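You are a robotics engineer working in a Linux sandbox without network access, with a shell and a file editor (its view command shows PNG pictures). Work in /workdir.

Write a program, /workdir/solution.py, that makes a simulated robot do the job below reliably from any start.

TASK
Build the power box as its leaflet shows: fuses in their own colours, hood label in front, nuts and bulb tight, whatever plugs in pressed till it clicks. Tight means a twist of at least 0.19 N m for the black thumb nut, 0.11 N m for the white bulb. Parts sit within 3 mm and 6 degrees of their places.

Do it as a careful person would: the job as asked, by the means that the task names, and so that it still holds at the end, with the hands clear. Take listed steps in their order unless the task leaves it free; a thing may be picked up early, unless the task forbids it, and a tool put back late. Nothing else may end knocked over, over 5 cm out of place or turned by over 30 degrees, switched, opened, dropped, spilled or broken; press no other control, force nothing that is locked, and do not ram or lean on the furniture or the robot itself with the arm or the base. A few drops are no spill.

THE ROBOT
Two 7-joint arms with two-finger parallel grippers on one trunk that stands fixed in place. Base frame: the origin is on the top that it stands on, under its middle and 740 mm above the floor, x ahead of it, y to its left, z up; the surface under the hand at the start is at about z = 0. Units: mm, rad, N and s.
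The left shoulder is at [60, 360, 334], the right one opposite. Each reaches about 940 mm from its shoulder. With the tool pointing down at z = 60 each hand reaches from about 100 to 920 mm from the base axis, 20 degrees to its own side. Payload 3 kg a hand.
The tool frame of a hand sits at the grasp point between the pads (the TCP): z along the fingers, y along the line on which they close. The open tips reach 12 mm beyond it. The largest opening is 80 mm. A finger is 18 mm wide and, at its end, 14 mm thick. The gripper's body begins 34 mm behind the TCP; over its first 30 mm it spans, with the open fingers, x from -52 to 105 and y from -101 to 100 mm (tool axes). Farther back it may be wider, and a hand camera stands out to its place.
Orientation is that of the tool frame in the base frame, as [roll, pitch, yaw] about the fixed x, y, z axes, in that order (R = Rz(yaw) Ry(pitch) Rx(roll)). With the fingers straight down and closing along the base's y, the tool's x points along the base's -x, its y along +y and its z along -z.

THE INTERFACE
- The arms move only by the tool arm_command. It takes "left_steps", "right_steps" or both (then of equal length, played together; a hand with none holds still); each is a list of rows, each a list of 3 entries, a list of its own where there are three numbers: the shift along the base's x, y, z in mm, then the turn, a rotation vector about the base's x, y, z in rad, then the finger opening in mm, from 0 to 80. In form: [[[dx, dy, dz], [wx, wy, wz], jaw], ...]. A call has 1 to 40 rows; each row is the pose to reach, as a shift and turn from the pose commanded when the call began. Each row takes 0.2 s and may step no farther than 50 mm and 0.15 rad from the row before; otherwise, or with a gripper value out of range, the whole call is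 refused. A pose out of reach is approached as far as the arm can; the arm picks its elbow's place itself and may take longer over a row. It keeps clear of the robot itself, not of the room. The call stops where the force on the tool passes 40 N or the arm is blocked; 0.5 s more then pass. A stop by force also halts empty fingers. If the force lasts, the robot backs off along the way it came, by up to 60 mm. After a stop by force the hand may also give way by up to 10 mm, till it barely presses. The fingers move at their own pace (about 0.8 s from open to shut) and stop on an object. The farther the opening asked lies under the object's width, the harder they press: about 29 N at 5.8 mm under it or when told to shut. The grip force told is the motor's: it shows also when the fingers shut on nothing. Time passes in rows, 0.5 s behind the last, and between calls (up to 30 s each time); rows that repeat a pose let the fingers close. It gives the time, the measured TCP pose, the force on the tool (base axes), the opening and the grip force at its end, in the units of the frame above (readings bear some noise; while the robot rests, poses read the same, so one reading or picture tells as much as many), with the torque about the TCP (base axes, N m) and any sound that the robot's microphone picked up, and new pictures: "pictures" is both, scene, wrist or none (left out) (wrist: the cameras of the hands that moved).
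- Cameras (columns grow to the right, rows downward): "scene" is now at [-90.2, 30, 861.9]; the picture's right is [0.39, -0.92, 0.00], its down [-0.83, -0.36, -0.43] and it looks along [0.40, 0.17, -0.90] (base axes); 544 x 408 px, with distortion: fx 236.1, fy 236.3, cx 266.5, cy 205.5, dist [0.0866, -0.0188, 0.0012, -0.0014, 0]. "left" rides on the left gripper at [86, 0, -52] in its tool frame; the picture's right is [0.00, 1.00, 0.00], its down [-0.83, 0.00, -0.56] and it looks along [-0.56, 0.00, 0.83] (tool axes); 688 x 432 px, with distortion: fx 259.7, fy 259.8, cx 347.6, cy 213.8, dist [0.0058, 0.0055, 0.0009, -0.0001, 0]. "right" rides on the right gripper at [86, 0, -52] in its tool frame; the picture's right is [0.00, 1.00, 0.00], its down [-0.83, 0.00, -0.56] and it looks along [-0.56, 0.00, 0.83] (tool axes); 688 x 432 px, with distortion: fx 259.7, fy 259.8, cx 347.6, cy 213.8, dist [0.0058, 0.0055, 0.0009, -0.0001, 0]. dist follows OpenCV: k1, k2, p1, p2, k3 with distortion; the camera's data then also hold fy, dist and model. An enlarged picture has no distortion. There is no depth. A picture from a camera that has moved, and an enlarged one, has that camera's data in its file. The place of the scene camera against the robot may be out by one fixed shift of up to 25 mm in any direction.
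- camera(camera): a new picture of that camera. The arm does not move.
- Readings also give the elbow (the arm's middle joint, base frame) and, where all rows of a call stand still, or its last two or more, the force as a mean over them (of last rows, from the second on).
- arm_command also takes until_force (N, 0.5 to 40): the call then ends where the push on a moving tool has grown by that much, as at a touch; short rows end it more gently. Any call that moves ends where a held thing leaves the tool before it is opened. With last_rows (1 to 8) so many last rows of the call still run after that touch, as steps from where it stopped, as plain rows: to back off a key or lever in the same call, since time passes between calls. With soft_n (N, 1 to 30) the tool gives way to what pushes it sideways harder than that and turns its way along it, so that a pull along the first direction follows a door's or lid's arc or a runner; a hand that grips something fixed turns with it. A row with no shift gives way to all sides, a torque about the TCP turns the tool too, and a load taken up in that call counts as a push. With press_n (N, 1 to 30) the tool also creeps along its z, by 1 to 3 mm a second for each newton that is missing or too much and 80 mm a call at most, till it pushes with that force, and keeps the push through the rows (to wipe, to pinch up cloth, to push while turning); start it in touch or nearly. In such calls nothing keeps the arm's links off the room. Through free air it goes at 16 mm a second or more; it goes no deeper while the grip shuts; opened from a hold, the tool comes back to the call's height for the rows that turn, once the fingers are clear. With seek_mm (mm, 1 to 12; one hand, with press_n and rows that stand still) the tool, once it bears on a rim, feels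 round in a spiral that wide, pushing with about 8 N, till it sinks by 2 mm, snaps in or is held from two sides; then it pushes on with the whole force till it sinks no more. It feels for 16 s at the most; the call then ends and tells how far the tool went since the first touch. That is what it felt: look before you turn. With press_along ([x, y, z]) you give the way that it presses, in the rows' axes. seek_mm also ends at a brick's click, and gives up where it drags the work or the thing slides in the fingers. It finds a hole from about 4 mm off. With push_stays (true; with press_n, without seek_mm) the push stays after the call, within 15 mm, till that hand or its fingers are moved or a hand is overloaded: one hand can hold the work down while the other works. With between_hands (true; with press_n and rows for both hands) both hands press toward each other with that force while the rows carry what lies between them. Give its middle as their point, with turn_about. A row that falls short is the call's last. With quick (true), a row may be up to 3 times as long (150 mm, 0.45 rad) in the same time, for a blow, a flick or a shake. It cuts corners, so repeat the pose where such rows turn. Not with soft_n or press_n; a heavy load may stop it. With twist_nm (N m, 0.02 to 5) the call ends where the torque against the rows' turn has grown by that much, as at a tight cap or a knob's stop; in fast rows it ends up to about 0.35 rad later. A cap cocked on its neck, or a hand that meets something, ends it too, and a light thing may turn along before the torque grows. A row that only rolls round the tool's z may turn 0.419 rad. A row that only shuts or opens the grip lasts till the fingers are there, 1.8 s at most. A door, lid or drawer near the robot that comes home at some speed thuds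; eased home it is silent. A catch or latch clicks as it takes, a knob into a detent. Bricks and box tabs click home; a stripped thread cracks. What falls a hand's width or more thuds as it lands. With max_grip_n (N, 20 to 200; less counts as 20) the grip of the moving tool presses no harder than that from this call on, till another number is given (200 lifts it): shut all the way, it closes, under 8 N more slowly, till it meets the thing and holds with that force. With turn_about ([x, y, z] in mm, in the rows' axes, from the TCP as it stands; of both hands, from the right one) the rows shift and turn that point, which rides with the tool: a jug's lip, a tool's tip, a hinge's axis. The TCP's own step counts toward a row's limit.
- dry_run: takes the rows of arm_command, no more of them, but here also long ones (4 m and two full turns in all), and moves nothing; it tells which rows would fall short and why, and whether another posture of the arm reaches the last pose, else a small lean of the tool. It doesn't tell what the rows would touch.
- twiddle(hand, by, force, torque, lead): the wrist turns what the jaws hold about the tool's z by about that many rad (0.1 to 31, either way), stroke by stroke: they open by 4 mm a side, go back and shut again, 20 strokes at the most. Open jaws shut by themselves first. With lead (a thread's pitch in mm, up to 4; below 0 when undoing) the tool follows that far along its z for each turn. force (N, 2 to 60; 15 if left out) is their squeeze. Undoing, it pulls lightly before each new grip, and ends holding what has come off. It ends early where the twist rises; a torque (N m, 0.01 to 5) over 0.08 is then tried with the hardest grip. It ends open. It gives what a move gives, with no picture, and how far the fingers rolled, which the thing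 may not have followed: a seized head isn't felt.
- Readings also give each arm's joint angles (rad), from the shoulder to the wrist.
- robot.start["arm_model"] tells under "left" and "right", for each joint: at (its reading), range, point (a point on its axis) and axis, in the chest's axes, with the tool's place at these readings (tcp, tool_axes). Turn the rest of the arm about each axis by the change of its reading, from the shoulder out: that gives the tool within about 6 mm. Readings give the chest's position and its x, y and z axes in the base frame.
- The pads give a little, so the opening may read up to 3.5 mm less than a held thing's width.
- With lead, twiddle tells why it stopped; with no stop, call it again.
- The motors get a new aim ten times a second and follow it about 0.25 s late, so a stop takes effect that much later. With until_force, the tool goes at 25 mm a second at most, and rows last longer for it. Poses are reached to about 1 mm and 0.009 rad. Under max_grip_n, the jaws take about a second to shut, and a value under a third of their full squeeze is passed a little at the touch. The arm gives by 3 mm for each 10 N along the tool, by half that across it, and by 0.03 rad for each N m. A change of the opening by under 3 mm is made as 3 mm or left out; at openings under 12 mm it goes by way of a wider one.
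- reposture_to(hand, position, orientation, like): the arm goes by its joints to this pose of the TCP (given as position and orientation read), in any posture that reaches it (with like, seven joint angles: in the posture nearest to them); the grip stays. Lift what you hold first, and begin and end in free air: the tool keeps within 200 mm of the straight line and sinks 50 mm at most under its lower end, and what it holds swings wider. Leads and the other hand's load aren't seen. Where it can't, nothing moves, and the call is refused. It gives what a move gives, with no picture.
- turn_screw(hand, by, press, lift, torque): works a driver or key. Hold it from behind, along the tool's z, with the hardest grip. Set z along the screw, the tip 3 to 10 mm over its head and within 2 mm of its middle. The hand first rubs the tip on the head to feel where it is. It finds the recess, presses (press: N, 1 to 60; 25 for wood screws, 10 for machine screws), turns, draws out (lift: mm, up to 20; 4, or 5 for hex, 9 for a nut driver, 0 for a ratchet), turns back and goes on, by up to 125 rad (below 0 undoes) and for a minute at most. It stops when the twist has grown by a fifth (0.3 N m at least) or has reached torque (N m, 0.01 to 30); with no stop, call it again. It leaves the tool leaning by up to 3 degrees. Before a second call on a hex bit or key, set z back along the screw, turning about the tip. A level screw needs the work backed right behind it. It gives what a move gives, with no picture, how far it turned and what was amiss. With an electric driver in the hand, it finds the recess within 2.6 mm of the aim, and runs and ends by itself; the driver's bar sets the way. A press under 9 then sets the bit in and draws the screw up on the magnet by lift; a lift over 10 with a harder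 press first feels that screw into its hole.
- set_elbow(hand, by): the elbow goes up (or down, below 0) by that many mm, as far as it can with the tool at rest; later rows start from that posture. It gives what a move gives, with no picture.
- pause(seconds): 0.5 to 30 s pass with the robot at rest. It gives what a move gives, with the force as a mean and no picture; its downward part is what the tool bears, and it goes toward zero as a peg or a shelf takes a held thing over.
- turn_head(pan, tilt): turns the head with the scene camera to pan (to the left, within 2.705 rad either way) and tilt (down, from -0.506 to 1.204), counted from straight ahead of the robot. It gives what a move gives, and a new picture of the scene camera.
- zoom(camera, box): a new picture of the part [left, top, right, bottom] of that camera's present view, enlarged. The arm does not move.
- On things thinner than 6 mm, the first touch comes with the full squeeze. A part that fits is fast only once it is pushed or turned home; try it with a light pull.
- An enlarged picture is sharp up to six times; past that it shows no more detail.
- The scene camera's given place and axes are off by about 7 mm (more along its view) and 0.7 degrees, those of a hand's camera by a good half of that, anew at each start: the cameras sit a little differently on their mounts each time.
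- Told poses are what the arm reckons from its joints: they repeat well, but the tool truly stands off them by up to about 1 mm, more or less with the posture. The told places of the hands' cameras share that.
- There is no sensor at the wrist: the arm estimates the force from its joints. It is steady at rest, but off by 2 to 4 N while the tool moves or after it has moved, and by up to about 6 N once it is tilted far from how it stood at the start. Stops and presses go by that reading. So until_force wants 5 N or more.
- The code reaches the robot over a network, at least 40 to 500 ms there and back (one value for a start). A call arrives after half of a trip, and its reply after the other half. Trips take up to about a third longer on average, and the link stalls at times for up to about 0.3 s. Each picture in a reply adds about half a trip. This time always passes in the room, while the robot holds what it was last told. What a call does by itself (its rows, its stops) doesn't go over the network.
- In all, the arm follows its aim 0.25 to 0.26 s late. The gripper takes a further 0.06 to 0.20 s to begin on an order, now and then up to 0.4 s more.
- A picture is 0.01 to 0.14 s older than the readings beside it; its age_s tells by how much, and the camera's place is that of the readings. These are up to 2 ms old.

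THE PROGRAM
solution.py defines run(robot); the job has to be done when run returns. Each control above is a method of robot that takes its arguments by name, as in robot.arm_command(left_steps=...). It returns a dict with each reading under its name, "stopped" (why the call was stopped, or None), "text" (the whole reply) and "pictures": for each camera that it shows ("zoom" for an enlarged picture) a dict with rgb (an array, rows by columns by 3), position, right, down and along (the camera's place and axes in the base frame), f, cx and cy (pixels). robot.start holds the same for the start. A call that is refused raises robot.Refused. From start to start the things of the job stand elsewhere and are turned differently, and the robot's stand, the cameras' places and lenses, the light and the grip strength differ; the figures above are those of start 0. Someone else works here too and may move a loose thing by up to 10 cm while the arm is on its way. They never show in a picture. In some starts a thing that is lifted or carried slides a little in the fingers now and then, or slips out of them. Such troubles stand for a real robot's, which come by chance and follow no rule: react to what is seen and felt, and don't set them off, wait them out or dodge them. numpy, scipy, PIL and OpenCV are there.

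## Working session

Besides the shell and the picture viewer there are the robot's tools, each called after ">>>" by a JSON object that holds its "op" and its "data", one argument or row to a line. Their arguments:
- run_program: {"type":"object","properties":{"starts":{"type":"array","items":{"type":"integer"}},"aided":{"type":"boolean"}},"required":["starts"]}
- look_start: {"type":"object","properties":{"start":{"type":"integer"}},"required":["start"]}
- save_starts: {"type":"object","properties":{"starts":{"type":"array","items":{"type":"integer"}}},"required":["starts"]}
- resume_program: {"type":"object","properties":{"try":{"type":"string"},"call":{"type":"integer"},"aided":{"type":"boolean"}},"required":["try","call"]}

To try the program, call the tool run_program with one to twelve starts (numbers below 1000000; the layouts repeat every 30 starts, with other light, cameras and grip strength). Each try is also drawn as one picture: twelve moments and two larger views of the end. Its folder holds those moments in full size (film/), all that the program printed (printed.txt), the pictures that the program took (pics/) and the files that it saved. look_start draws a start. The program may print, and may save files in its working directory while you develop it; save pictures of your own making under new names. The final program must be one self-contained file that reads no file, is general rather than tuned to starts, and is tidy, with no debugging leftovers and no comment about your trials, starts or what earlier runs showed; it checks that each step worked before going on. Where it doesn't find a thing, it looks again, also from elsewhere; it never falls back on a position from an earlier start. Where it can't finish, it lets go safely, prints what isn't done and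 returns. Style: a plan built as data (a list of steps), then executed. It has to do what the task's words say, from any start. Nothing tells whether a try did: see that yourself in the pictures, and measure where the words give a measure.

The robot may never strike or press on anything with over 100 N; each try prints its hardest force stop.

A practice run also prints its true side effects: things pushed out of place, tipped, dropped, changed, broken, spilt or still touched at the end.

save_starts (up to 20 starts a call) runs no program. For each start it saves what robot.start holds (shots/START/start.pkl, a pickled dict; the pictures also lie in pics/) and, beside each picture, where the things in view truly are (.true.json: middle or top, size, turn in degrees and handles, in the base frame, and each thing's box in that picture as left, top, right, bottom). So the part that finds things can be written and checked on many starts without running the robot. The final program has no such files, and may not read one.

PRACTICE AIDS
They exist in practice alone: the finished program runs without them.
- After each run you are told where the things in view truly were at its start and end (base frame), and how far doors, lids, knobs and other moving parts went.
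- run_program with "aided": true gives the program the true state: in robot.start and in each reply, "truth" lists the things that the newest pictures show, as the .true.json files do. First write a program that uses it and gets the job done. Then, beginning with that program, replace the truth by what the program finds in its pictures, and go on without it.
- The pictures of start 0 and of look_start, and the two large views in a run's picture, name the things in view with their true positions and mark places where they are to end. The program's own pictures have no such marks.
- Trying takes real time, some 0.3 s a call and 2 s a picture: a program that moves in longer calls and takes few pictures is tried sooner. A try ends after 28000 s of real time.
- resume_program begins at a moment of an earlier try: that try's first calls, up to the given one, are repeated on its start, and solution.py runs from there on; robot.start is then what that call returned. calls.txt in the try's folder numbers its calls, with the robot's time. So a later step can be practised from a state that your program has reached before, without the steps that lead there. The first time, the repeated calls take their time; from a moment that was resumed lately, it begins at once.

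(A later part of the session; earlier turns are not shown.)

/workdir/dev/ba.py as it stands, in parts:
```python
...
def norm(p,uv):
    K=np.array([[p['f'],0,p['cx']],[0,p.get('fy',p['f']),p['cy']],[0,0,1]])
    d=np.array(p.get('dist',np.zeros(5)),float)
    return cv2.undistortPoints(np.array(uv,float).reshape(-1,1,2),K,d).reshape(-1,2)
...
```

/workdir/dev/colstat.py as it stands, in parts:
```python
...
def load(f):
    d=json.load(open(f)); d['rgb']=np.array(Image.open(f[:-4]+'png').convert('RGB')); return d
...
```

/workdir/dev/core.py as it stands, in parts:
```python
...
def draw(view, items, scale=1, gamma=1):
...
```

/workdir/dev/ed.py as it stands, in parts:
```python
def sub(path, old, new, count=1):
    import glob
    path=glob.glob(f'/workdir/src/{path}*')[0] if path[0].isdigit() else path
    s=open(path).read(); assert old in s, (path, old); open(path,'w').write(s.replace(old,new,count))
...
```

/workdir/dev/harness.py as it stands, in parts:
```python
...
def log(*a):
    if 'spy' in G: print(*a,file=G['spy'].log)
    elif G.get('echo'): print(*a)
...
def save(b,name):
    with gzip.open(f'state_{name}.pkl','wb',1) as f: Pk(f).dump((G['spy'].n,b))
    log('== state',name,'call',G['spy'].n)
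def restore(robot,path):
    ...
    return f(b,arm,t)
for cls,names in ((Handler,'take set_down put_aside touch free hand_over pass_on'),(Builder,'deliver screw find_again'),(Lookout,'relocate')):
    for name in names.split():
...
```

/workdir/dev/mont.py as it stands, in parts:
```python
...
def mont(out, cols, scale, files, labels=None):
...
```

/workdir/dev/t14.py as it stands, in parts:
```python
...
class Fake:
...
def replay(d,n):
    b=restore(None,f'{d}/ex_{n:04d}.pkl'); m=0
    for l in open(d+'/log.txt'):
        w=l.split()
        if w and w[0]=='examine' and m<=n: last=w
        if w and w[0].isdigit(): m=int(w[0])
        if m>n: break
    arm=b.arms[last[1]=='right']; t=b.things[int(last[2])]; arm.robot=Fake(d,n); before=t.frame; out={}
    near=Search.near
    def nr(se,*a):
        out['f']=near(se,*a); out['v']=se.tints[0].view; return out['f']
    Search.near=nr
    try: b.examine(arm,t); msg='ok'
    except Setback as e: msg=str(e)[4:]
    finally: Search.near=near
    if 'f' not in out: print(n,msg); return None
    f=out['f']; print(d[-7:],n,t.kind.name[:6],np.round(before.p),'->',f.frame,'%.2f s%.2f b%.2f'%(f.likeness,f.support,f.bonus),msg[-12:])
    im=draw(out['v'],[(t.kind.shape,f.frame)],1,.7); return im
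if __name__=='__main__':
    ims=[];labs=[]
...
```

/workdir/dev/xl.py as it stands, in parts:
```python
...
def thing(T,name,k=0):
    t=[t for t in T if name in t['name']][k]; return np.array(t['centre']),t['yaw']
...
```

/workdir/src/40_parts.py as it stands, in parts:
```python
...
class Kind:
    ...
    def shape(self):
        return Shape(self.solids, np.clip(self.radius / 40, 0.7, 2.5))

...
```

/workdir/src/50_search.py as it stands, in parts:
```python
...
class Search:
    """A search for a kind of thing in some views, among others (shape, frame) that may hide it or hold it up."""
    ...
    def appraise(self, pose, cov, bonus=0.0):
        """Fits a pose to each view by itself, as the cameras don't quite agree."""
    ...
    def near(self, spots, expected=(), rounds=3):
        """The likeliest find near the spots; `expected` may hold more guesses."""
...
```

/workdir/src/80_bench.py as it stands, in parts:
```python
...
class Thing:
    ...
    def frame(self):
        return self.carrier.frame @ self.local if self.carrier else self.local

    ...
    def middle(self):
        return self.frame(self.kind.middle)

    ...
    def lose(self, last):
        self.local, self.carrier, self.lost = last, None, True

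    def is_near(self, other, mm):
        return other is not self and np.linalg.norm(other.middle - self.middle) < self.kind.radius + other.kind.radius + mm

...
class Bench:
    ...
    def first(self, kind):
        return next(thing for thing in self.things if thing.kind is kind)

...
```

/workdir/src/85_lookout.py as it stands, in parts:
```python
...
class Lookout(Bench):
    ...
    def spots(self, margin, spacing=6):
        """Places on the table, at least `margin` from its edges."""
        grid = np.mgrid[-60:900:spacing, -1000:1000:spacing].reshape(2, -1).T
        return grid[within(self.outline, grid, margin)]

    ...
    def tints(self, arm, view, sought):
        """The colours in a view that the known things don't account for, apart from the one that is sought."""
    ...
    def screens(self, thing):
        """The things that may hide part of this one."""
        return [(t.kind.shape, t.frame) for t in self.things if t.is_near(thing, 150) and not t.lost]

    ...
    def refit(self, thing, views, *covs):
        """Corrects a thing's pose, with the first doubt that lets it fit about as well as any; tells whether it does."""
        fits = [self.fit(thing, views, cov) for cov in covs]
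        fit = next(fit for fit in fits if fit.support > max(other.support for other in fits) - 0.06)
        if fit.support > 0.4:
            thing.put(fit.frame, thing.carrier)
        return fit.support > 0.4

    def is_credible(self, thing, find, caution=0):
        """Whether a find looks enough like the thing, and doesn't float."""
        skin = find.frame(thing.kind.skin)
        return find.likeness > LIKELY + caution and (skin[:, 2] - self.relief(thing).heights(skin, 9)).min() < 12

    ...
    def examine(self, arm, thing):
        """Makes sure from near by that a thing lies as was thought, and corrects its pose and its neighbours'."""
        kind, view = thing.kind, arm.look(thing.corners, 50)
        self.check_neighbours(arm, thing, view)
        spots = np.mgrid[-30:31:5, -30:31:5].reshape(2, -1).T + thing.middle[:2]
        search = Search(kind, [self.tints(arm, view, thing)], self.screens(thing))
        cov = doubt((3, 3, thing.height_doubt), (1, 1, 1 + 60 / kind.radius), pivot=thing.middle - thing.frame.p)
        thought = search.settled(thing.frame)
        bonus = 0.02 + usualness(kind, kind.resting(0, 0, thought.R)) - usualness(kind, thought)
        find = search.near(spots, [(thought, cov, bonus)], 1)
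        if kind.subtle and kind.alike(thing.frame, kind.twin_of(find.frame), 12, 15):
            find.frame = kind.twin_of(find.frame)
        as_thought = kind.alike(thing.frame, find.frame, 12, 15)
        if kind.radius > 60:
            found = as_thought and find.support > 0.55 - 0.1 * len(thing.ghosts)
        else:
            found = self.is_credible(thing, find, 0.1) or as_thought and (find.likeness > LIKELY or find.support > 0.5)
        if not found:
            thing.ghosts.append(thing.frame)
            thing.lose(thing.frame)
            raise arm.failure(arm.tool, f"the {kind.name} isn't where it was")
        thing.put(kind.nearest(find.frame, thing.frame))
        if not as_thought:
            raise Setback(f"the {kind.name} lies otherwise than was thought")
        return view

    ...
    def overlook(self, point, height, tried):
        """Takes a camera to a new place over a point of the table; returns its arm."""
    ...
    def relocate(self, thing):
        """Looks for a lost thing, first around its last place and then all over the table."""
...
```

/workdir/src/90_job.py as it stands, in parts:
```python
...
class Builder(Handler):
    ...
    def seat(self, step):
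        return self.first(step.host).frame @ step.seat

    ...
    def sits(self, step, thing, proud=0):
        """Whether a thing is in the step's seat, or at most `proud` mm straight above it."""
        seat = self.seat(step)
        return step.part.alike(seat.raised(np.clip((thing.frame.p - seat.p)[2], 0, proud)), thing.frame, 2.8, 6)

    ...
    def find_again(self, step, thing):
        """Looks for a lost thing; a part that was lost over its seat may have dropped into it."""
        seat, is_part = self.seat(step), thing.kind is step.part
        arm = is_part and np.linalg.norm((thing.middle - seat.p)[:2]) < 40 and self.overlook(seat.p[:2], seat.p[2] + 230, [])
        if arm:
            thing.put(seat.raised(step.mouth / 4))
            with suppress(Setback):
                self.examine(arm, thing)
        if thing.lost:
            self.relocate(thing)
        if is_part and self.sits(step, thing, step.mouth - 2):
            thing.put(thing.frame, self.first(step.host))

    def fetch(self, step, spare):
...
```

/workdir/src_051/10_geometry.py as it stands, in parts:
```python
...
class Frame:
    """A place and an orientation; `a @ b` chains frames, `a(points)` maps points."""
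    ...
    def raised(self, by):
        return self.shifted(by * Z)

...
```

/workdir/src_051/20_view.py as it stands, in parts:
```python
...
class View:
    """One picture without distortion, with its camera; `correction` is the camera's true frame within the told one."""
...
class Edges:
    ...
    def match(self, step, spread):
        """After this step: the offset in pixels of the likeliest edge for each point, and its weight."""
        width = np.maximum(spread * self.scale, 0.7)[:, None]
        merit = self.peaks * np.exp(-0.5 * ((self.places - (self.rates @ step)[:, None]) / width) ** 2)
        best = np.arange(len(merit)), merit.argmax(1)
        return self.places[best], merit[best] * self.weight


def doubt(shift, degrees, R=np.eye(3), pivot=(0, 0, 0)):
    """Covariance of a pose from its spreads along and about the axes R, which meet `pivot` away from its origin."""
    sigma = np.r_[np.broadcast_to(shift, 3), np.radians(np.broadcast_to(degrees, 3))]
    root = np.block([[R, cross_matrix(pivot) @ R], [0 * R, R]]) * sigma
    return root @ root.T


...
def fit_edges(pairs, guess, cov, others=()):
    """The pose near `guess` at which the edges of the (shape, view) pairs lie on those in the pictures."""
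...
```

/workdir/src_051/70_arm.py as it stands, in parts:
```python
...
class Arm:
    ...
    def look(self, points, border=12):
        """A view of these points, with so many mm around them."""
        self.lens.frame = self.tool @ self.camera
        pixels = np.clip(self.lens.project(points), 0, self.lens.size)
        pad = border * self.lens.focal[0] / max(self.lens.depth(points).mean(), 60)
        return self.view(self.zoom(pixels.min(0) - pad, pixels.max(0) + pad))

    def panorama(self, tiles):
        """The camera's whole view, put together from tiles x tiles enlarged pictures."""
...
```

View /workdir/dev/v/a.png

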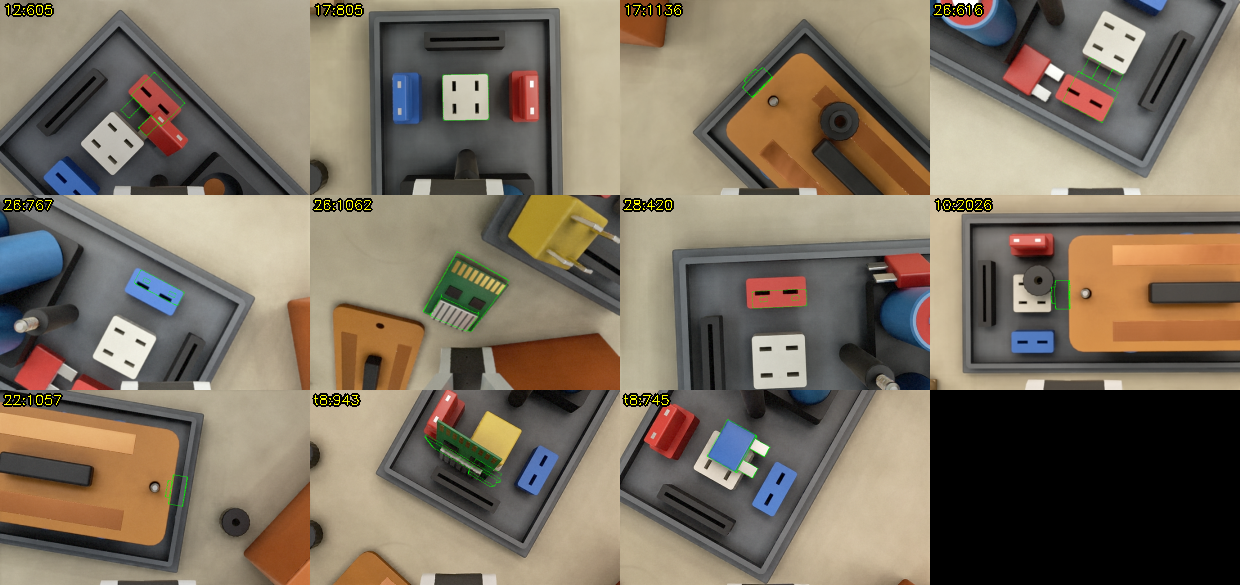

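```bash
cd /workdir; cat src/70_arm.py
```

```text
# ---------------------------------------------------------------------------
# The arms
# ---------------------------------------------------------------------------

PARKINGS = np.array([(heading, 0.05, 0, 1.85, 0, 1.25, 0) for heading in (-2.2, -2.4, -2.6)])


class Setback(Exception):
    """A step didn't go as planned; it may be tried again after a fresh look."""

    toll = 1


class Jam(Setback):
    """A part won't come loose, which isn't worth many tries."""

    toll = 14


class Balk(Setback):
    """The robot refused a move."""


def listed(values):
    return [float(v) for v in values]


class Arm:
    """One arm with its gripper and camera. `readings` is shared by both arms and kept up to date."""

    def __init__(self, robot, readings, side):
        self.robot, self.readings, self.side = robot, readings, side
        chest = Frame(readings["chest position"], np.array(readings["chest axes"]).T)
        self.chain = Chain(readings["arm_model"][side], chest)
        self.lens = View(readings["pictures"][side])
        self.mount, self.correction = self.tool.inv @ self.lens.told, Frame()
        self.parking, self.parked = PARKINGS[0], False
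        self.jaw, self.load, self.clicked, self.failures = 80.0, None, False, []

    @property
    def tool(self):
        angles = self.readings[f"{self.side}_orientation"]
        return Frame(self.readings[f"{self.side}_position"], Rotation.from_euler("xyz", angles).as_matrix())

    frame = tool

    @property
    def q(self):
        return np.array(self.readings[f"{self.side}_joint angles"])

    @property
    def opening(self):
        return self.readings[f"{self.side}_gripper_width"]

    @property
    def twist(self):
        """The torque against a clockwise turn, seen from above."""
        return self.readings[f"{self.side}_wrist_torque"][2]

    @property
    def camera(self):
        """The camera's frame within the tool's."""
        return self.mount @ self.correction

    @property
    def holds(self):
        """The hold that it has on its load."""
        return Holds(self.load.kind, [(self.load.local.inv, self.opening + JAW_ROOM, 0)])

    def choose_parking(self, workplace):
        """Will wait in the posture that leaves the most room above these points."""
        self.parking = max(PARKINGS, key=lambda q: min(Room(None, self.chain.rods(q[None])).berth(workplace[None] + 200 * Z)[0], 150))

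    def reluctance(self, tool):
        """A cost for a pose near one at which something has gone wrong."""
        steps = [other.step_to(tool) for other in self.failures]
        return sum(6 * np.exp(-4 * step[3:] @ step[3:]) for step in steps if np.linalg.norm(step[:2]) < 25)

    def failure(self, tool, why):
        self.failures.append(tool)
        return Setback(why)

    def order(self, control, **arguments):
        """Works a control; returns why it was stopped, if it was."""
        try:
            reply = getattr(self.robot, control)(**arguments)
        except self.robot.Refused as refusal:
            raise Balk(f"the robot refused a move ({refusal})") from None
        self.readings.update(reply)
        self.clicked |= "snap" in str(reply.get("heard"))
        if "out of reach" in reply["text"]:
            self.failures.append(self.tool)
        stopped = reply["stopped"] or ""
        if self.load and (self.opening < 1.5 or "left the tool" in stopped):
            thing, self.load = self.load, None
            thing.lose(thing.kind.resting(*thing.middle[:2], thing.frame.R))
            raise Setback(f"the {thing.kind.name} slipped out of the fingers")
        return stopped

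    def rows(self, steps, **options):
        rows = [[listed(step[:3]), listed(step[3:]), float(self.jaw)] for step in steps]
        return self.order("arm_command", **{f"{self.side}_steps": rows}, **options)

    def glide(self, goal, stride=40, **options):
        """Moves in a straight line, by at most `stride` mm a row."""
        step = self.tool.step_to(goal)
        count = int(np.clip(np.ceil(max(np.linalg.norm(step[:3]) / stride, np.linalg.norm(step[3:]) / 0.12)), 1, 40))
        return self.rows([step * (k + 1) / count for k in range(count)], **options)

    def follow(self, places):
        """Moves the tool through places that lie close together, without turning it."""
        if len(places):
            stopped = self.rows([np.r_[place - self.tool.p, 0, 0, 0] for place in places])
            if stopped or np.linalg.norm(self.tool.p - places[-1]) > 12:
                raise Setback("the arm didn't get where it was sent")

    def is_at(self, goal, mm):
        return self.tool.is_near(goal, mm, 3)

    def move(self, goal):
        """Glides through free air, and makes sure that it gets there."""
        for _ in range(2):
            if self.glide(goal):
                break
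            if self.is_at(goal, 4):
                return
        raise self.failure(goal, "the arm didn't get where it was sent")

    def settle(self, goal):
        """Makes up for the little by which the arm misses a pose."""
        for _ in range(2):
            if not self.is_at(goal, 0.45):
                self.glide(goal)

    def feel(self, goal, stride=5, force=6):
        """Glides until it touches something, and tells whether it did; a touch counts when it is felt twice at the same place."""
        for _ in range(5):
            start = self.tool.p
            if not self.glide(goal, stride, until_force=force):
                if self.is_at(goal, 3):
                    return False
                raise self.failure(goal, "the arm didn't get where it was sent")
            if np.linalg.norm(self.tool.p - start) < 1.5:
                break
        return True

    def close_in(self, start, goal):
        """Takes the open fingers over the last stretch to a hold."""
        self.settle(start)
        if self.feel(goal, 10, 8) and not self.is_at(goal, 2):
            raise self.failure(goal, "the fingers met something")
        self.settle(goal)

    def grasp(self, thing):
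        """Shuts the fingers, which stand open around a thing, and makes it the load; tells whether they got it."""
        jaw, across = self.jaw, self.tool.R[:, 1]
        self.set_jaw(0)
        if abs(self.opening + JAW_ROOM - jaw) > 4.5:
            self.set_jaw(jaw)
            return False
        thing.put(thing.frame.shifted(across * (across @ (self.tool.p - thing.middle))), self)
        self.load = thing
        return True

    def let_loose(self):
        self.load = None
        self.set_jaw(self.opening + JAW_ROOM + 0.5)

    def press(self, force, aside=(0, 0), rows=5, **options):
        """Pushes straight down with a force, and shifts sideways by so many mm as it does."""
        steps = [np.r_[aside, np.zeros(4)] * (k + 1) / rows for k in range(rows)]
        return self.rows(steps, press_n=force, press_along=[0, 0, -1], **options)

    def roll(self, angle, jaw, **options):
        """Sets the jaws, then rolls the tool about its own axis; returns why it was stopped, if it was."""
        self.jaw, shares = jaw, np.linspace(0, 1, 2 + int(abs(angle) / 0.39))
        return self.rows([np.r_[0, 0, 0, share * angle * self.tool.R[:, 2]] for share in shares], **options)

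    def roll_back(self, start, jaw):
        self.roll(self.tool.step_to(start)[3:] @ self.tool.R[:, 2], jaw)
        if not self.is_at(start, 1.2):
            self.settle(start)

    def set_jaw(self, opening):
        self.jaw = np.clip(opening, 0, 80)
        self.rows([np.zeros(6)])

    def reposture(self, q):
        """Goes by the joints to a posture; tells whether the robot found a way."""
        goal = self.chain.pose(q)
        try:
            stopped = self.order("reposture_to", hand=self.side, position=listed(goal.p), like=listed(q),
                                 orientation=listed(Rotation.from_matrix(goal.R).as_euler("xyz")))
        except Balk:
            return False
        self.parked = False
        if stopped or not self.is_at(goal, 12):
            raise Setback("the arm didn't get where it was sent")
        return True

    def swing(self, q):
        """Goes to a posture, in stages where the robot finds no way there at once."""
        for _ in range(5):
            if self.reposture(q):
                return
            if self.tool.is_near(self.chain.pose(q), 50, 15) and np.abs(q - self.q).max() < 0.5:
                return self.move(self.chain.pose(q))
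            if not any(self.reposture(self.q + share * (q - self.q)) for share in (0.5, 0.3, 0.7, 0.15)):
                break
        raise Balk("the robot finds no way there")

    def zoom(self, low, high):
        """An enlarged picture that holds at least the pixels between the two corners."""
        size = self.lens.size
        half = size / 2 * np.clip(((high - low) / size).max(), 1 / 6, 1)
        middle = np.clip((low + high) / 2, half, size - half)
        box = [int(round(v)) for v in (*(middle - half), *(middle + half))]
        return self.robot.zoom(camera=self.side, box=box)["pictures"]["zoom"]

    def fingers(self):
        return [(FINGER, self.tool @ frame) for frame in finger_frames(self.opening)]

    def view(self, picture):
        view = View(picture, self.correction)
        view.screens = self.fingers()
        return view

    def look(self, points, border=12):
        """A view of these points, with so many mm around them."""
        self.lens.frame = self.tool @ self.camera
        pixels = np.clip(self.lens.project(points), 0, self.lens.size)
        pad = border * self.lens.focal[0] / max(self.lens.depth(points).mean(), 60)
        return self.view(self.zoom(pixels.min(0) - pad, pixels.max(0) + pad))

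    def panorama(self, tiles):
        """The camera's whole view, put together from tiles x tiles enlarged pictures."""
        size, picture = self.lens.size * tiles, None
        for corner in itertools.product(range(tiles), repeat=2):
            low = self.lens.size * corner / tiles
            tile = self.zoom(low - 3, low + self.lens.size / tiles + 3)
            focal = self.lens.focal[0] * tiles
            picture = picture or dict(tile, rgb=np.zeros((*size[::-1], 3), np.uint8), f=focal, fy=focal,
                                      cx=(size[0] - 1) / 2, cy=(size[1] - 1) / 2)
            scale = focal / tile["f"]
            warp = np.c_[scale * np.eye(2), (size - 1) / 2 - scale * np.array([tile["cx"], tile["cy"]])]
            cv2.warpAffine(tile["rgb"], warp, tuple(size), picture["rgb"], borderMode=cv2.BORDER_TRANSPARENT)
        return self.view(picture)

    def calibrate(self):
        """Finds where the camera truly sits on the gripper from pictures of the fingers."""
        pairs = []
        for opening in (80, 16):
            self.set_jaw(opening)
            lines = finger_lines(self.opening)
            for points in np.split(self.tool(lines.points), 2 if opening > 40 else 1):
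                view = self.look(points, 10)
                view.frame, view.screens = self.tool.inv @ view.told, []
                pairs.append((lines, view))
        fit = fit_edges(pairs, Frame(), doubt(4.5, 0.35))
        if fit.support > 0.6:
            self.correction = self.mount.inv @ fit.frame.inv @ self.mount
        return fit.support > 0.6

    def facing(self, eye, target, bearing):
        """The tool pose that aims the camera from `eye` at `target`, with the fingers toward the bearing."""
        along = unit(np.subtract(target, eye))
        right = unit(np.cross(about(Z, bearing)[:, 0], along))
        return Frame(eye, np.c_[right, np.cross(along, right), along]) @ self.camera.inv
```

```bash
cd /workdir; sed -n 95,185p src/20_view.py; for r in runs/052_*; do echo $r $(grep -c "find_again" $r/log.txt) $(grep -A12 "find_again" $r/log.txt | grep -c "examine"); done
```

```text
        keep = view.inside(view.project(points), 3) & (view.depth(points) > 20)
        keep[keep] = ~view.screened(points[keep], others)
        index, self.points, self.view = index[keep], points[keep], view
        self.arms, self.weight = self.points - frame.p, shape.weight[index]
        self.pixels = view.project(self.points)
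        self.along = unit(view.project(self.points + 0.1 * shape.tangents[index] @ frame.R.T) - self.pixels)
        self.across = self.along[:, ::-1] * (1, -1)
        slope = np.stack([((view.project(self.points + 0.1 * e) - self.pixels) * self.across).sum(1) * 10
                          for e in np.eye(3)], 1)
        self.rates = np.c_[slope, np.cross(self.arms, slope)]
        self.scale = view.focal[0] / view.depth(self.points)

    def scores(self, steps, blur):
        """How well the edges run along the picture's after each of these steps, give or take `blur` mm."""
        some = slice(None, None, len(self.points) // 150 + 1)
        grain = cv2.GaussianBlur(self.view.grain, (0, 0), max(1.0, blur * self.scale.mean()))
        moved = self.points[some] + steps[:, None, :3] + np.cross(steps[:, None, 3:], self.arms[some])
        nx, ny = self.across[some].T
        agreement = (sample(grain, self.view.project(moved)) * np.c_[nx * nx - ny * ny, 2 * nx * ny]).sum(-1)
        return agreement @ self.weight[some] * some.step * max(1.0, blur * self.scale.mean())

    def probe(self, reach):
        """Reads the picture across each edge point, `reach` mm to either side."""
        half = int(np.clip(np.ceil(reach * self.scale.max()), 3, 60))
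        line = self.pixels[:, None] + self.across[:, None] * np.arange(-half - 2, half + 3)[:, None]
        tones = sum(sample(self.view.tones, line + self.along[:, None] * s) for s in (-2, 0, 2)) / 3
        rise = np.sqrt(((tones[:, 2:] - tones[:, :-2]) ** 2).mean(-1))
        before, here, after = rise[:, :-2], rise[:, 1:-1], rise[:, 2:]
        self.peaks = np.where((here > before) & (here >= after), here ** 2 / (here ** 2 + FAINT_EDGE ** 2), 0)
        self.places = np.arange(-half, half + 1) + np.clip(
            0.5 * (before - after) / np.minimum(before - 2 * here + after, -1e-6), -1, 1)

    def match(self, step, spread):
        """After this step: the offset in pixels of the likeliest edge for each point, and its weight."""
        width = np.maximum(spread * self.scale, 0.7)[:, None]
        merit = self.peaks * np.exp(-0.5 * ((self.places - (self.rates @ step)[:, None]) / width) ** 2)
        best = np.arange(len(merit)), merit.argmax(1)
        return self.places[best], merit[best] * self.weight


def doubt(shift, degrees, R=np.eye(3), pivot=(0, 0, 0)):
    """Covariance of a pose from its spreads along and about the axes R, which meet `pivot` away from its origin."""
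    sigma = np.r_[np.broadcast_to(shift, 3), np.radians(np.broadcast_to(degrees, 3))]
    root = np.block([[R, cross_matrix(pivot) @ R], [0 * R, R]]) * sigma
    return root @ root.T


@dataclass
class Fit:
    """A fitted pose with its covariance, the share of its edges that were found, and how many show."""
    frame: Frame
    cov: np.ndarray
    support: float = 0.0
    shown: float = 0.0


def fit_edges(pairs, guess, cov, others=()):
    """The pose near `guess` at which the edges of the (shape, view) pairs lie on those in the pictures."""
    def edges_at(frame):
        return [e for e in (Edges(shape, frame, view, others) for shape, view in pairs) if len(e.points) > 3]

    frame, prior, root = guess, np.linalg.inv(cov), np.linalg.cholesky(cov)
    pairs = [(shape, view.cut(guess(shape.corners), 10 + 3 * np.sqrt(cov.max()))) for shape, view in pairs]
    edges = edges_at(frame)
    if not edges:
        return Fit(guess, cov)
    spread = np.sqrt(np.mean(np.concatenate([((e.rates @ root) ** 2).sum(1) / e.scale ** 2 for e in edges])))
    draws, share = np.random.default_rng(0).normal(size=(1500, 6)), 1.0
    while spread * share > 0.8 and edges:
        steps = np.vstack([np.zeros(6), draws @ root.T * share * 1.2])
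        total = steps + guess.step_to(frame)
        merit = sum(e.scores(steps, 0.3 * spread * share) for e in edges) / sum(e.weight.sum() for e in edges)
        frame = frame.nudged(steps[np.argmax(merit - 0.004 * (total @ prior * total).sum(1))])
        edges, share = edges_at(frame), share / 2
    for spread in (0.9, 0.5, 0.25, 0.15):
        edges = edges_at(frame)
        if not edges:
            return Fit(guess, cov)
        rates = np.vstack([e.rates for e in edges])
        trust = np.concatenate([0.1 / (0.4 ** 2 + (0.1 * e.scale) ** 2) for e in edges])
        step = np.zeros(6)
        for e in edges:
            e.probe(3 * spread)
        for _ in range(6):
            offsets, found = np.concatenate([e.match(step, spread) for e in edges], 1)
            information = rates.T @ (rates * (found * trust)[:, None]) + prior
            step = np.linalg.solve(information, rates.T @ (found * trust * offsets) - prior @ guess.step_to(frame))
        support = sum(e.match(step, 0.3)[1].sum() for e in edges)
        frame = frame.nudged(step)
    shown = sum(e.weight.sum() for e in edges)
    return Fit(frame, np.linalg.inv(information), support / shown, shown)
runs/052_start10 74 29
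runs/052_start12 49 26
runs/052_start17 30 22
runs/052_start203 54 33
runs/052_start22 45 19
runs/052_start25 33 15
runs/052_start26 56 38
runs/052_start28 32 23
runs/052_start8 44 24
runs/052_start9 52 30
```

```bash
cd /workdir/dev; cat > t15.py <<'E'
"""replays the examines of find_again and prints the see-through share"""
from t14 import *
def cases(d):
    L=open(d+'/log.txt').read().split('\n'); m=0; flag=False
    for l in L:
        w=l.split()
        if not w: continue
        if w[0].isdigit(): m=int(w[0])
        if w[0]=='--': flag=w[1]=='find_again'
        if w[0]=='examine' and flag: yield m,w; flag=False
ims=[];labs=[];rows=[]
for d in sorted(glob.glob('/workdir/runs/052_*')):
    seen=collections.Counter() if 'collections' in dir() else __import__('collections').Counter()
    for n,w in cases(d):
        if not os.path.exists(f'{d}/ex_{n:04d}.pkl'): continue
        b=restore(None,f'{d}/ex_{n:04d}.pkl'); arm=b.arms[w[1]=='right']; t=b.things[int(w[2])]
        seen[w[2]]+=1
        if seen[w[2]]>1: continue
        arm.robot=Fake(d,n); view=arm.look(t.corners,50); kind=t.kind
        host=b.first(HOOD if kind in (PLUG,BULB) else CHASSIS)
        cov=doubt((3,3,1),(.3,.3,1.4)); b.refit(host,[view],cov)
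        se=Search(kind,[b.tints(arm,view,t)],b.screens(t))
        f=se.appraise(t.frame,doubt((1,1,4),(1,1,2)))
        scr=[(o.kind.shape,o.frame) for o in b.things if o is not t and o is not host and not o.lost and o.is_near(host,50)]
        bare,hid=(fit_edges([(host.kind.shape,view)],host.frame,doubt(.2,.05),scr+s) for s in ([],[(kind.shape,f.frame)]))
        through=(bare.support*bare.shown-hid.support*hid.shown)/max(bare.shown-hid.shown,1)
        lab=f'{d[-2:]}:{n} {f.likeness:.2f} s{f.support:.2f} t{through:.2f}/{bare.shown-hid.shown:.0f}'
        rows.append((kind.name,f.likeness,lab,draw(view,[(kind.shape,f.frame)],1,.7)))
rows=[r for r in rows if r[1]>0.25]
rows.sort(key=lambda r:r[:2]); print(len(rows))
mont('v/a.png',6,.33,[r[3] for r in rows],[r[2] for r in rows])
E
time python t15.py
```

```text
17
real	0m24.216s
user	0m24.043s
sys	0m0.395s
```

View /workdir/dev/v/a.png

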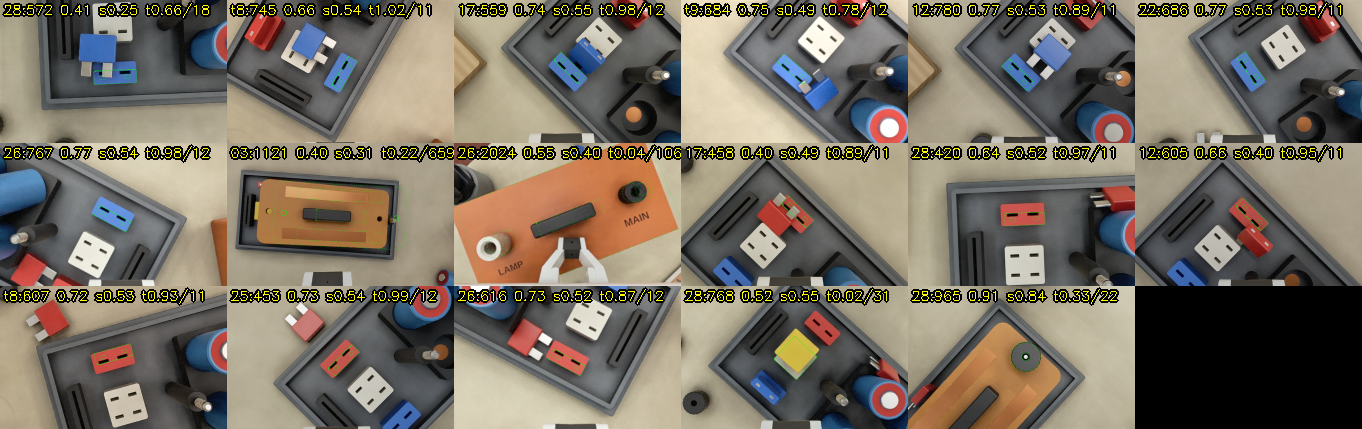

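```bash
cd /workdir/dev; cat ed.py; cat > /tmp/e.py <<'E'
import sys; sys.path.insert(0,'/workdir/dev')
from ed import *
sub('90','''        seat, is_part = self.seat(step), thing.kind is step.part
        arm = is_part and np.linalg.norm((thing.middle - seat.p)[:2]) < 40 and self.overlook(seat.p[:2], seat.p[2] + 230, [])
        if arm:
            thing.put(seat.raised(step.mouth / 4))
            with suppress(Setback):
                self.examine(arm, thing)
        if thing.lost:
            self.relocate(thing)
        if is_part and self.sits(step, thing, step.mouth - 2):
            thing.put(thing.frame, self.first(step.host))
''','''        host, seat, is_part = self.first(step.host), self.seat(step), thing.kind is step.part
        arm = is_part and np.linalg.norm((thing.middle - seat.p)[:2]) < 40 and self.overlook(seat.p[:2], seat.p[2] + 230, [])
        if arm and not self.is_vacant(arm, step):
            thing.put(self.seat(step).raised(step.mouth / 4))
            with suppress(Setback):
                self.examine(arm, thing)
        if thing.lost:
            self.relocate(thing)
        if is_part and self.sits(step, thing, step.mouth - 2):
            thing.put(thing.frame, host)

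    def is_vacant(self, arm, step):
        """Looks whether those edges of the host show that a part in the step's seat would hide."""
        host, view = self.first(step.host), arm.look(self.seat(step)(step.part.shape.corners), 50)
        self.refit(host, [view], doubt((3, 3, 1), (0.3, 0.3, 1.4)))
        bare, covered = (fit_edges([(host.kind.shape, view)], host.frame, doubt(0.2, 0.05), self.screens(host) + part)
                         for part in ([], [(step.part.shape, self.seat(step))]))
        return bare.support * bare.shown - covered.support * covered.shown > 0.55 * max(bare.shown - covered.shown, 3)
''')
sub('85','''as_thought and (find.likeness > LIKELY or find.support > 0.5)''','''as_thought and find.likeness > (0.1 if find.support > 0.5 else LIKELY)''')
E
python /tmp/e.py
cat > t16.py <<'E'
"""replays the first look of each relocate: t16.py kindprefix [max per thing]"""
from t14 import *
import collections
def cases(d):
    L=open(d+'/log.txt').read().split('\n'); m=0; st=None; cur=None; side=None
    for l in L:
        w=l.split()
        if not w: continue
        if w[0].isdigit(): m=int(w[0]); side=w[2] if w[2] in 'lr' else side; last=w
        if l.startswith('== state'): st=w[2]
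        if w[0]=='--': cur=l if w[1]=='relocate' else None
        if w[0]=='search' and cur: yield st,m,side,cur,l,last; cur=None
def rep(d,st,n,side,cur,last):
    b=restore(None,f'{d}/state_{st}.pkl'); arm=b.arms[side=='r']
    name=cur[12:cur.index('[')].strip(); p=np.array(cur[cur.index('[')+1:cur.index(']')].split(),float)
    c=[t for t in b.things if t.kind.name==name and t not in b.built]; t=([t for t in c if t.lost] or c)[0]
    t.lose(Frame(p)); arm.robot=Fake(d,n); pic=json.load(open(arm.robot.files[0][:-3]+'json'))
    tool=View(dict(pic,rgb=np.zeros((4,4,3),np.uint8))).told@arm.mount.inv
    arm.readings[arm.side+'_position']=tool.p; arm.readings[arm.side+'_orientation']=Rotation.from_matrix(tool.R).as_euler('xyz')
    arm.readings[arm.side+'_gripper_width']=float(last[last.index('w')+1])
    view=arm.panorama(2); spots=b.spots(15); near=spots[np.linalg.norm(spots-t.middle[:2],axis=1)<200]
    others=[(o.kind.shape,o.frame) for o in b.things if t not in (o,o.carrier) and not o.lost]
    tints=b.tints(arm,view,t); t0=time.time()
    f=Search(t.kind,[tints],others).near(near)
    return b,t,view,f,tints,time.time()-t0
if __name__=='__main__':
    ims=[];labs=[]
    for d in sorted(glob.glob('/workdir/runs/'+os.environ.get('RUN','052')+'_*')):
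        seen=collections.Counter()
        for st,n,side,cur,l,last in cases(d):
            name=cur[12:cur.index('[')].strip()
            if not re.match(sys.argv[1],name): continue
            seen[name]+=1
            if seen[name]>int(sys.argv[2]): continue
            try: b,t,view,f,tints,dt=rep(d,st,n,side,cur,last)
            except Exception as e: print(d,n,'ERR',repr(e)); continue
            ok=b.is_credible(t,f)
            print(d[-7:],n,name,f.frame,'%.2f s%.2f b%.2f'%(f.likeness,f.support,f.bonus),ok,'%.0fs'%dt)
            host=b.first(CHASSIS)
            im=draw(view.cut(np.vstack([host.corners,f.frame(t.kind.shape.corners)]),50),[(t.kind.shape,f.frame)],1,1)
            im=cv2.resize(im,None,fx=min(688/im.shape[1],432/im.shape[0]),fy=min(688/im.shape[1],432/im.shape[0]))
            pad=np.zeros((432,688,3),np.uint8); pad[:im.shape[0],:im.shape[1]]=im[:432,:688]
            ims.append(pad); labs.append(f'{d[-2:]}:{n} {f.likeness:.2f} {"Y" if ok else "no"}')
    mont('v/a.png',4,.5,ims,labs)
E
sed -i '2a import re' t16.py; time python t16.py thumb 2
```

```text
def sub(path, old, new, count=1):
    import glob
    path=glob.glob(f'/workdir/src/{path}*')[0] if path[0].isdigit() else path
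    s=open(path).read(); assert old in s, (path, old); open(path,'w').write(s.replace(old,new,count))
def between(path, a, b, new):
    import glob
    path=glob.glob(f'/workdir/src/{path}*')[0] if path[0].isdigit() else path
    s=open(path).read(); i=s.index(a); j=s.index(b,i) if b else len(s); open(path,'w').write(s[:i]+new+s[j:])
start10 1901 thumb nut [300.  386.5   0.1] [142.8   0.1   0.2] 0.80 s0.70 b0.08 True 1s
start10 2029 thumb nut [387.5 -31.5  34.2] [90.8  0.  90. ] 0.15 s0.29 b0.00 False 2s
start12 1607 thumb nut [288.1 169.8 101.4] [98.   0.1 90. ] 0.34 s0.67 b0.00 True 2s
start12 1661 thumb nut [343.3 284.4  17.4] [ 114.7    8.3 -176.4] 0.40 s0.80 b-0.08 True 2s
start17 1139 thumb nut [ 78.2 318.3  12.4] [-178.8   -0.   -90. ] 0.38 s0.75 b0.00 True 1s
start17 1245 thumb nut [378.  103.8  27.7] [-89.4  -0.1 -90. ] 0.25 s0.64 b-0.08 False 2s
tart203 537 thumb nut [453.6 133.2   0.2] [132.7  -0.1  -0.1] 0.83 s0.72 b0.08 True 1s
tart203 1162 thumb nut [501.1  14.7   0.7] [3.3 0.4 2.4] 0.47 s0.51 b0.08 True 2s
start22 1060 thumb nut [309.  362.1   0.3] [149.1  -0.   -0.1] 0.76 s0.61 b0.08 True 1s
start22 1148 thumb nut [308.5 361.5  -0. ] [-3.7 -0.  -0. ] 0.80 s0.62 b0.08 True 1s
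start25 1590 thumb nut [100.  -71.3   0.1] [-112.     0.2    0.5] 0.80 s0.71 b0.08 True 1s
start26 1483 thumb nut [  -0.8 -133.7   -0.1] [21.2 -0.3  0.3] 0.83 s0.74 b0.08 True 1s
start26 1657 thumb nut [201.4  44.8 103.5] [-33.   0. 180.] 0.20 s0.40 b-0.00 False 2s
start28 907 thumb nut [316.1 136.5  27.6] [176.5   0.   90. ] 0.16 s0.32 b-0.01 False 2s
start28 1076 thumb nut [336.6 116.7  84.1] [164.5   0.3 -90. ] 0.21 s0.43 b0.00 False 2s
_start8 1602 thumb nut [309.4 219.1  27.2] [-166.5    0.   -90. ] 0.27 s0.53 b-0.05 False 2s
_start8 1614 thumb nut [ 67.7 -71.3  -0.2] [119.9  -2.2  -4.3] 0.47 s0.21 b0.06 True 2s
_start9 1158 thumb nut [ 80.3 421.3   0. ] [94.5  0.  -0. ] 0.19 s0.38 b0.08 False 2s
_start9 1173 thumb nut [ 96.8 380.2  12.4] [134.2  -0.   90. ] 0.34 s0.68 b-0.00 True 1s
real	0m34.837s
user	0m34.960s
sys	0m0.382s
```

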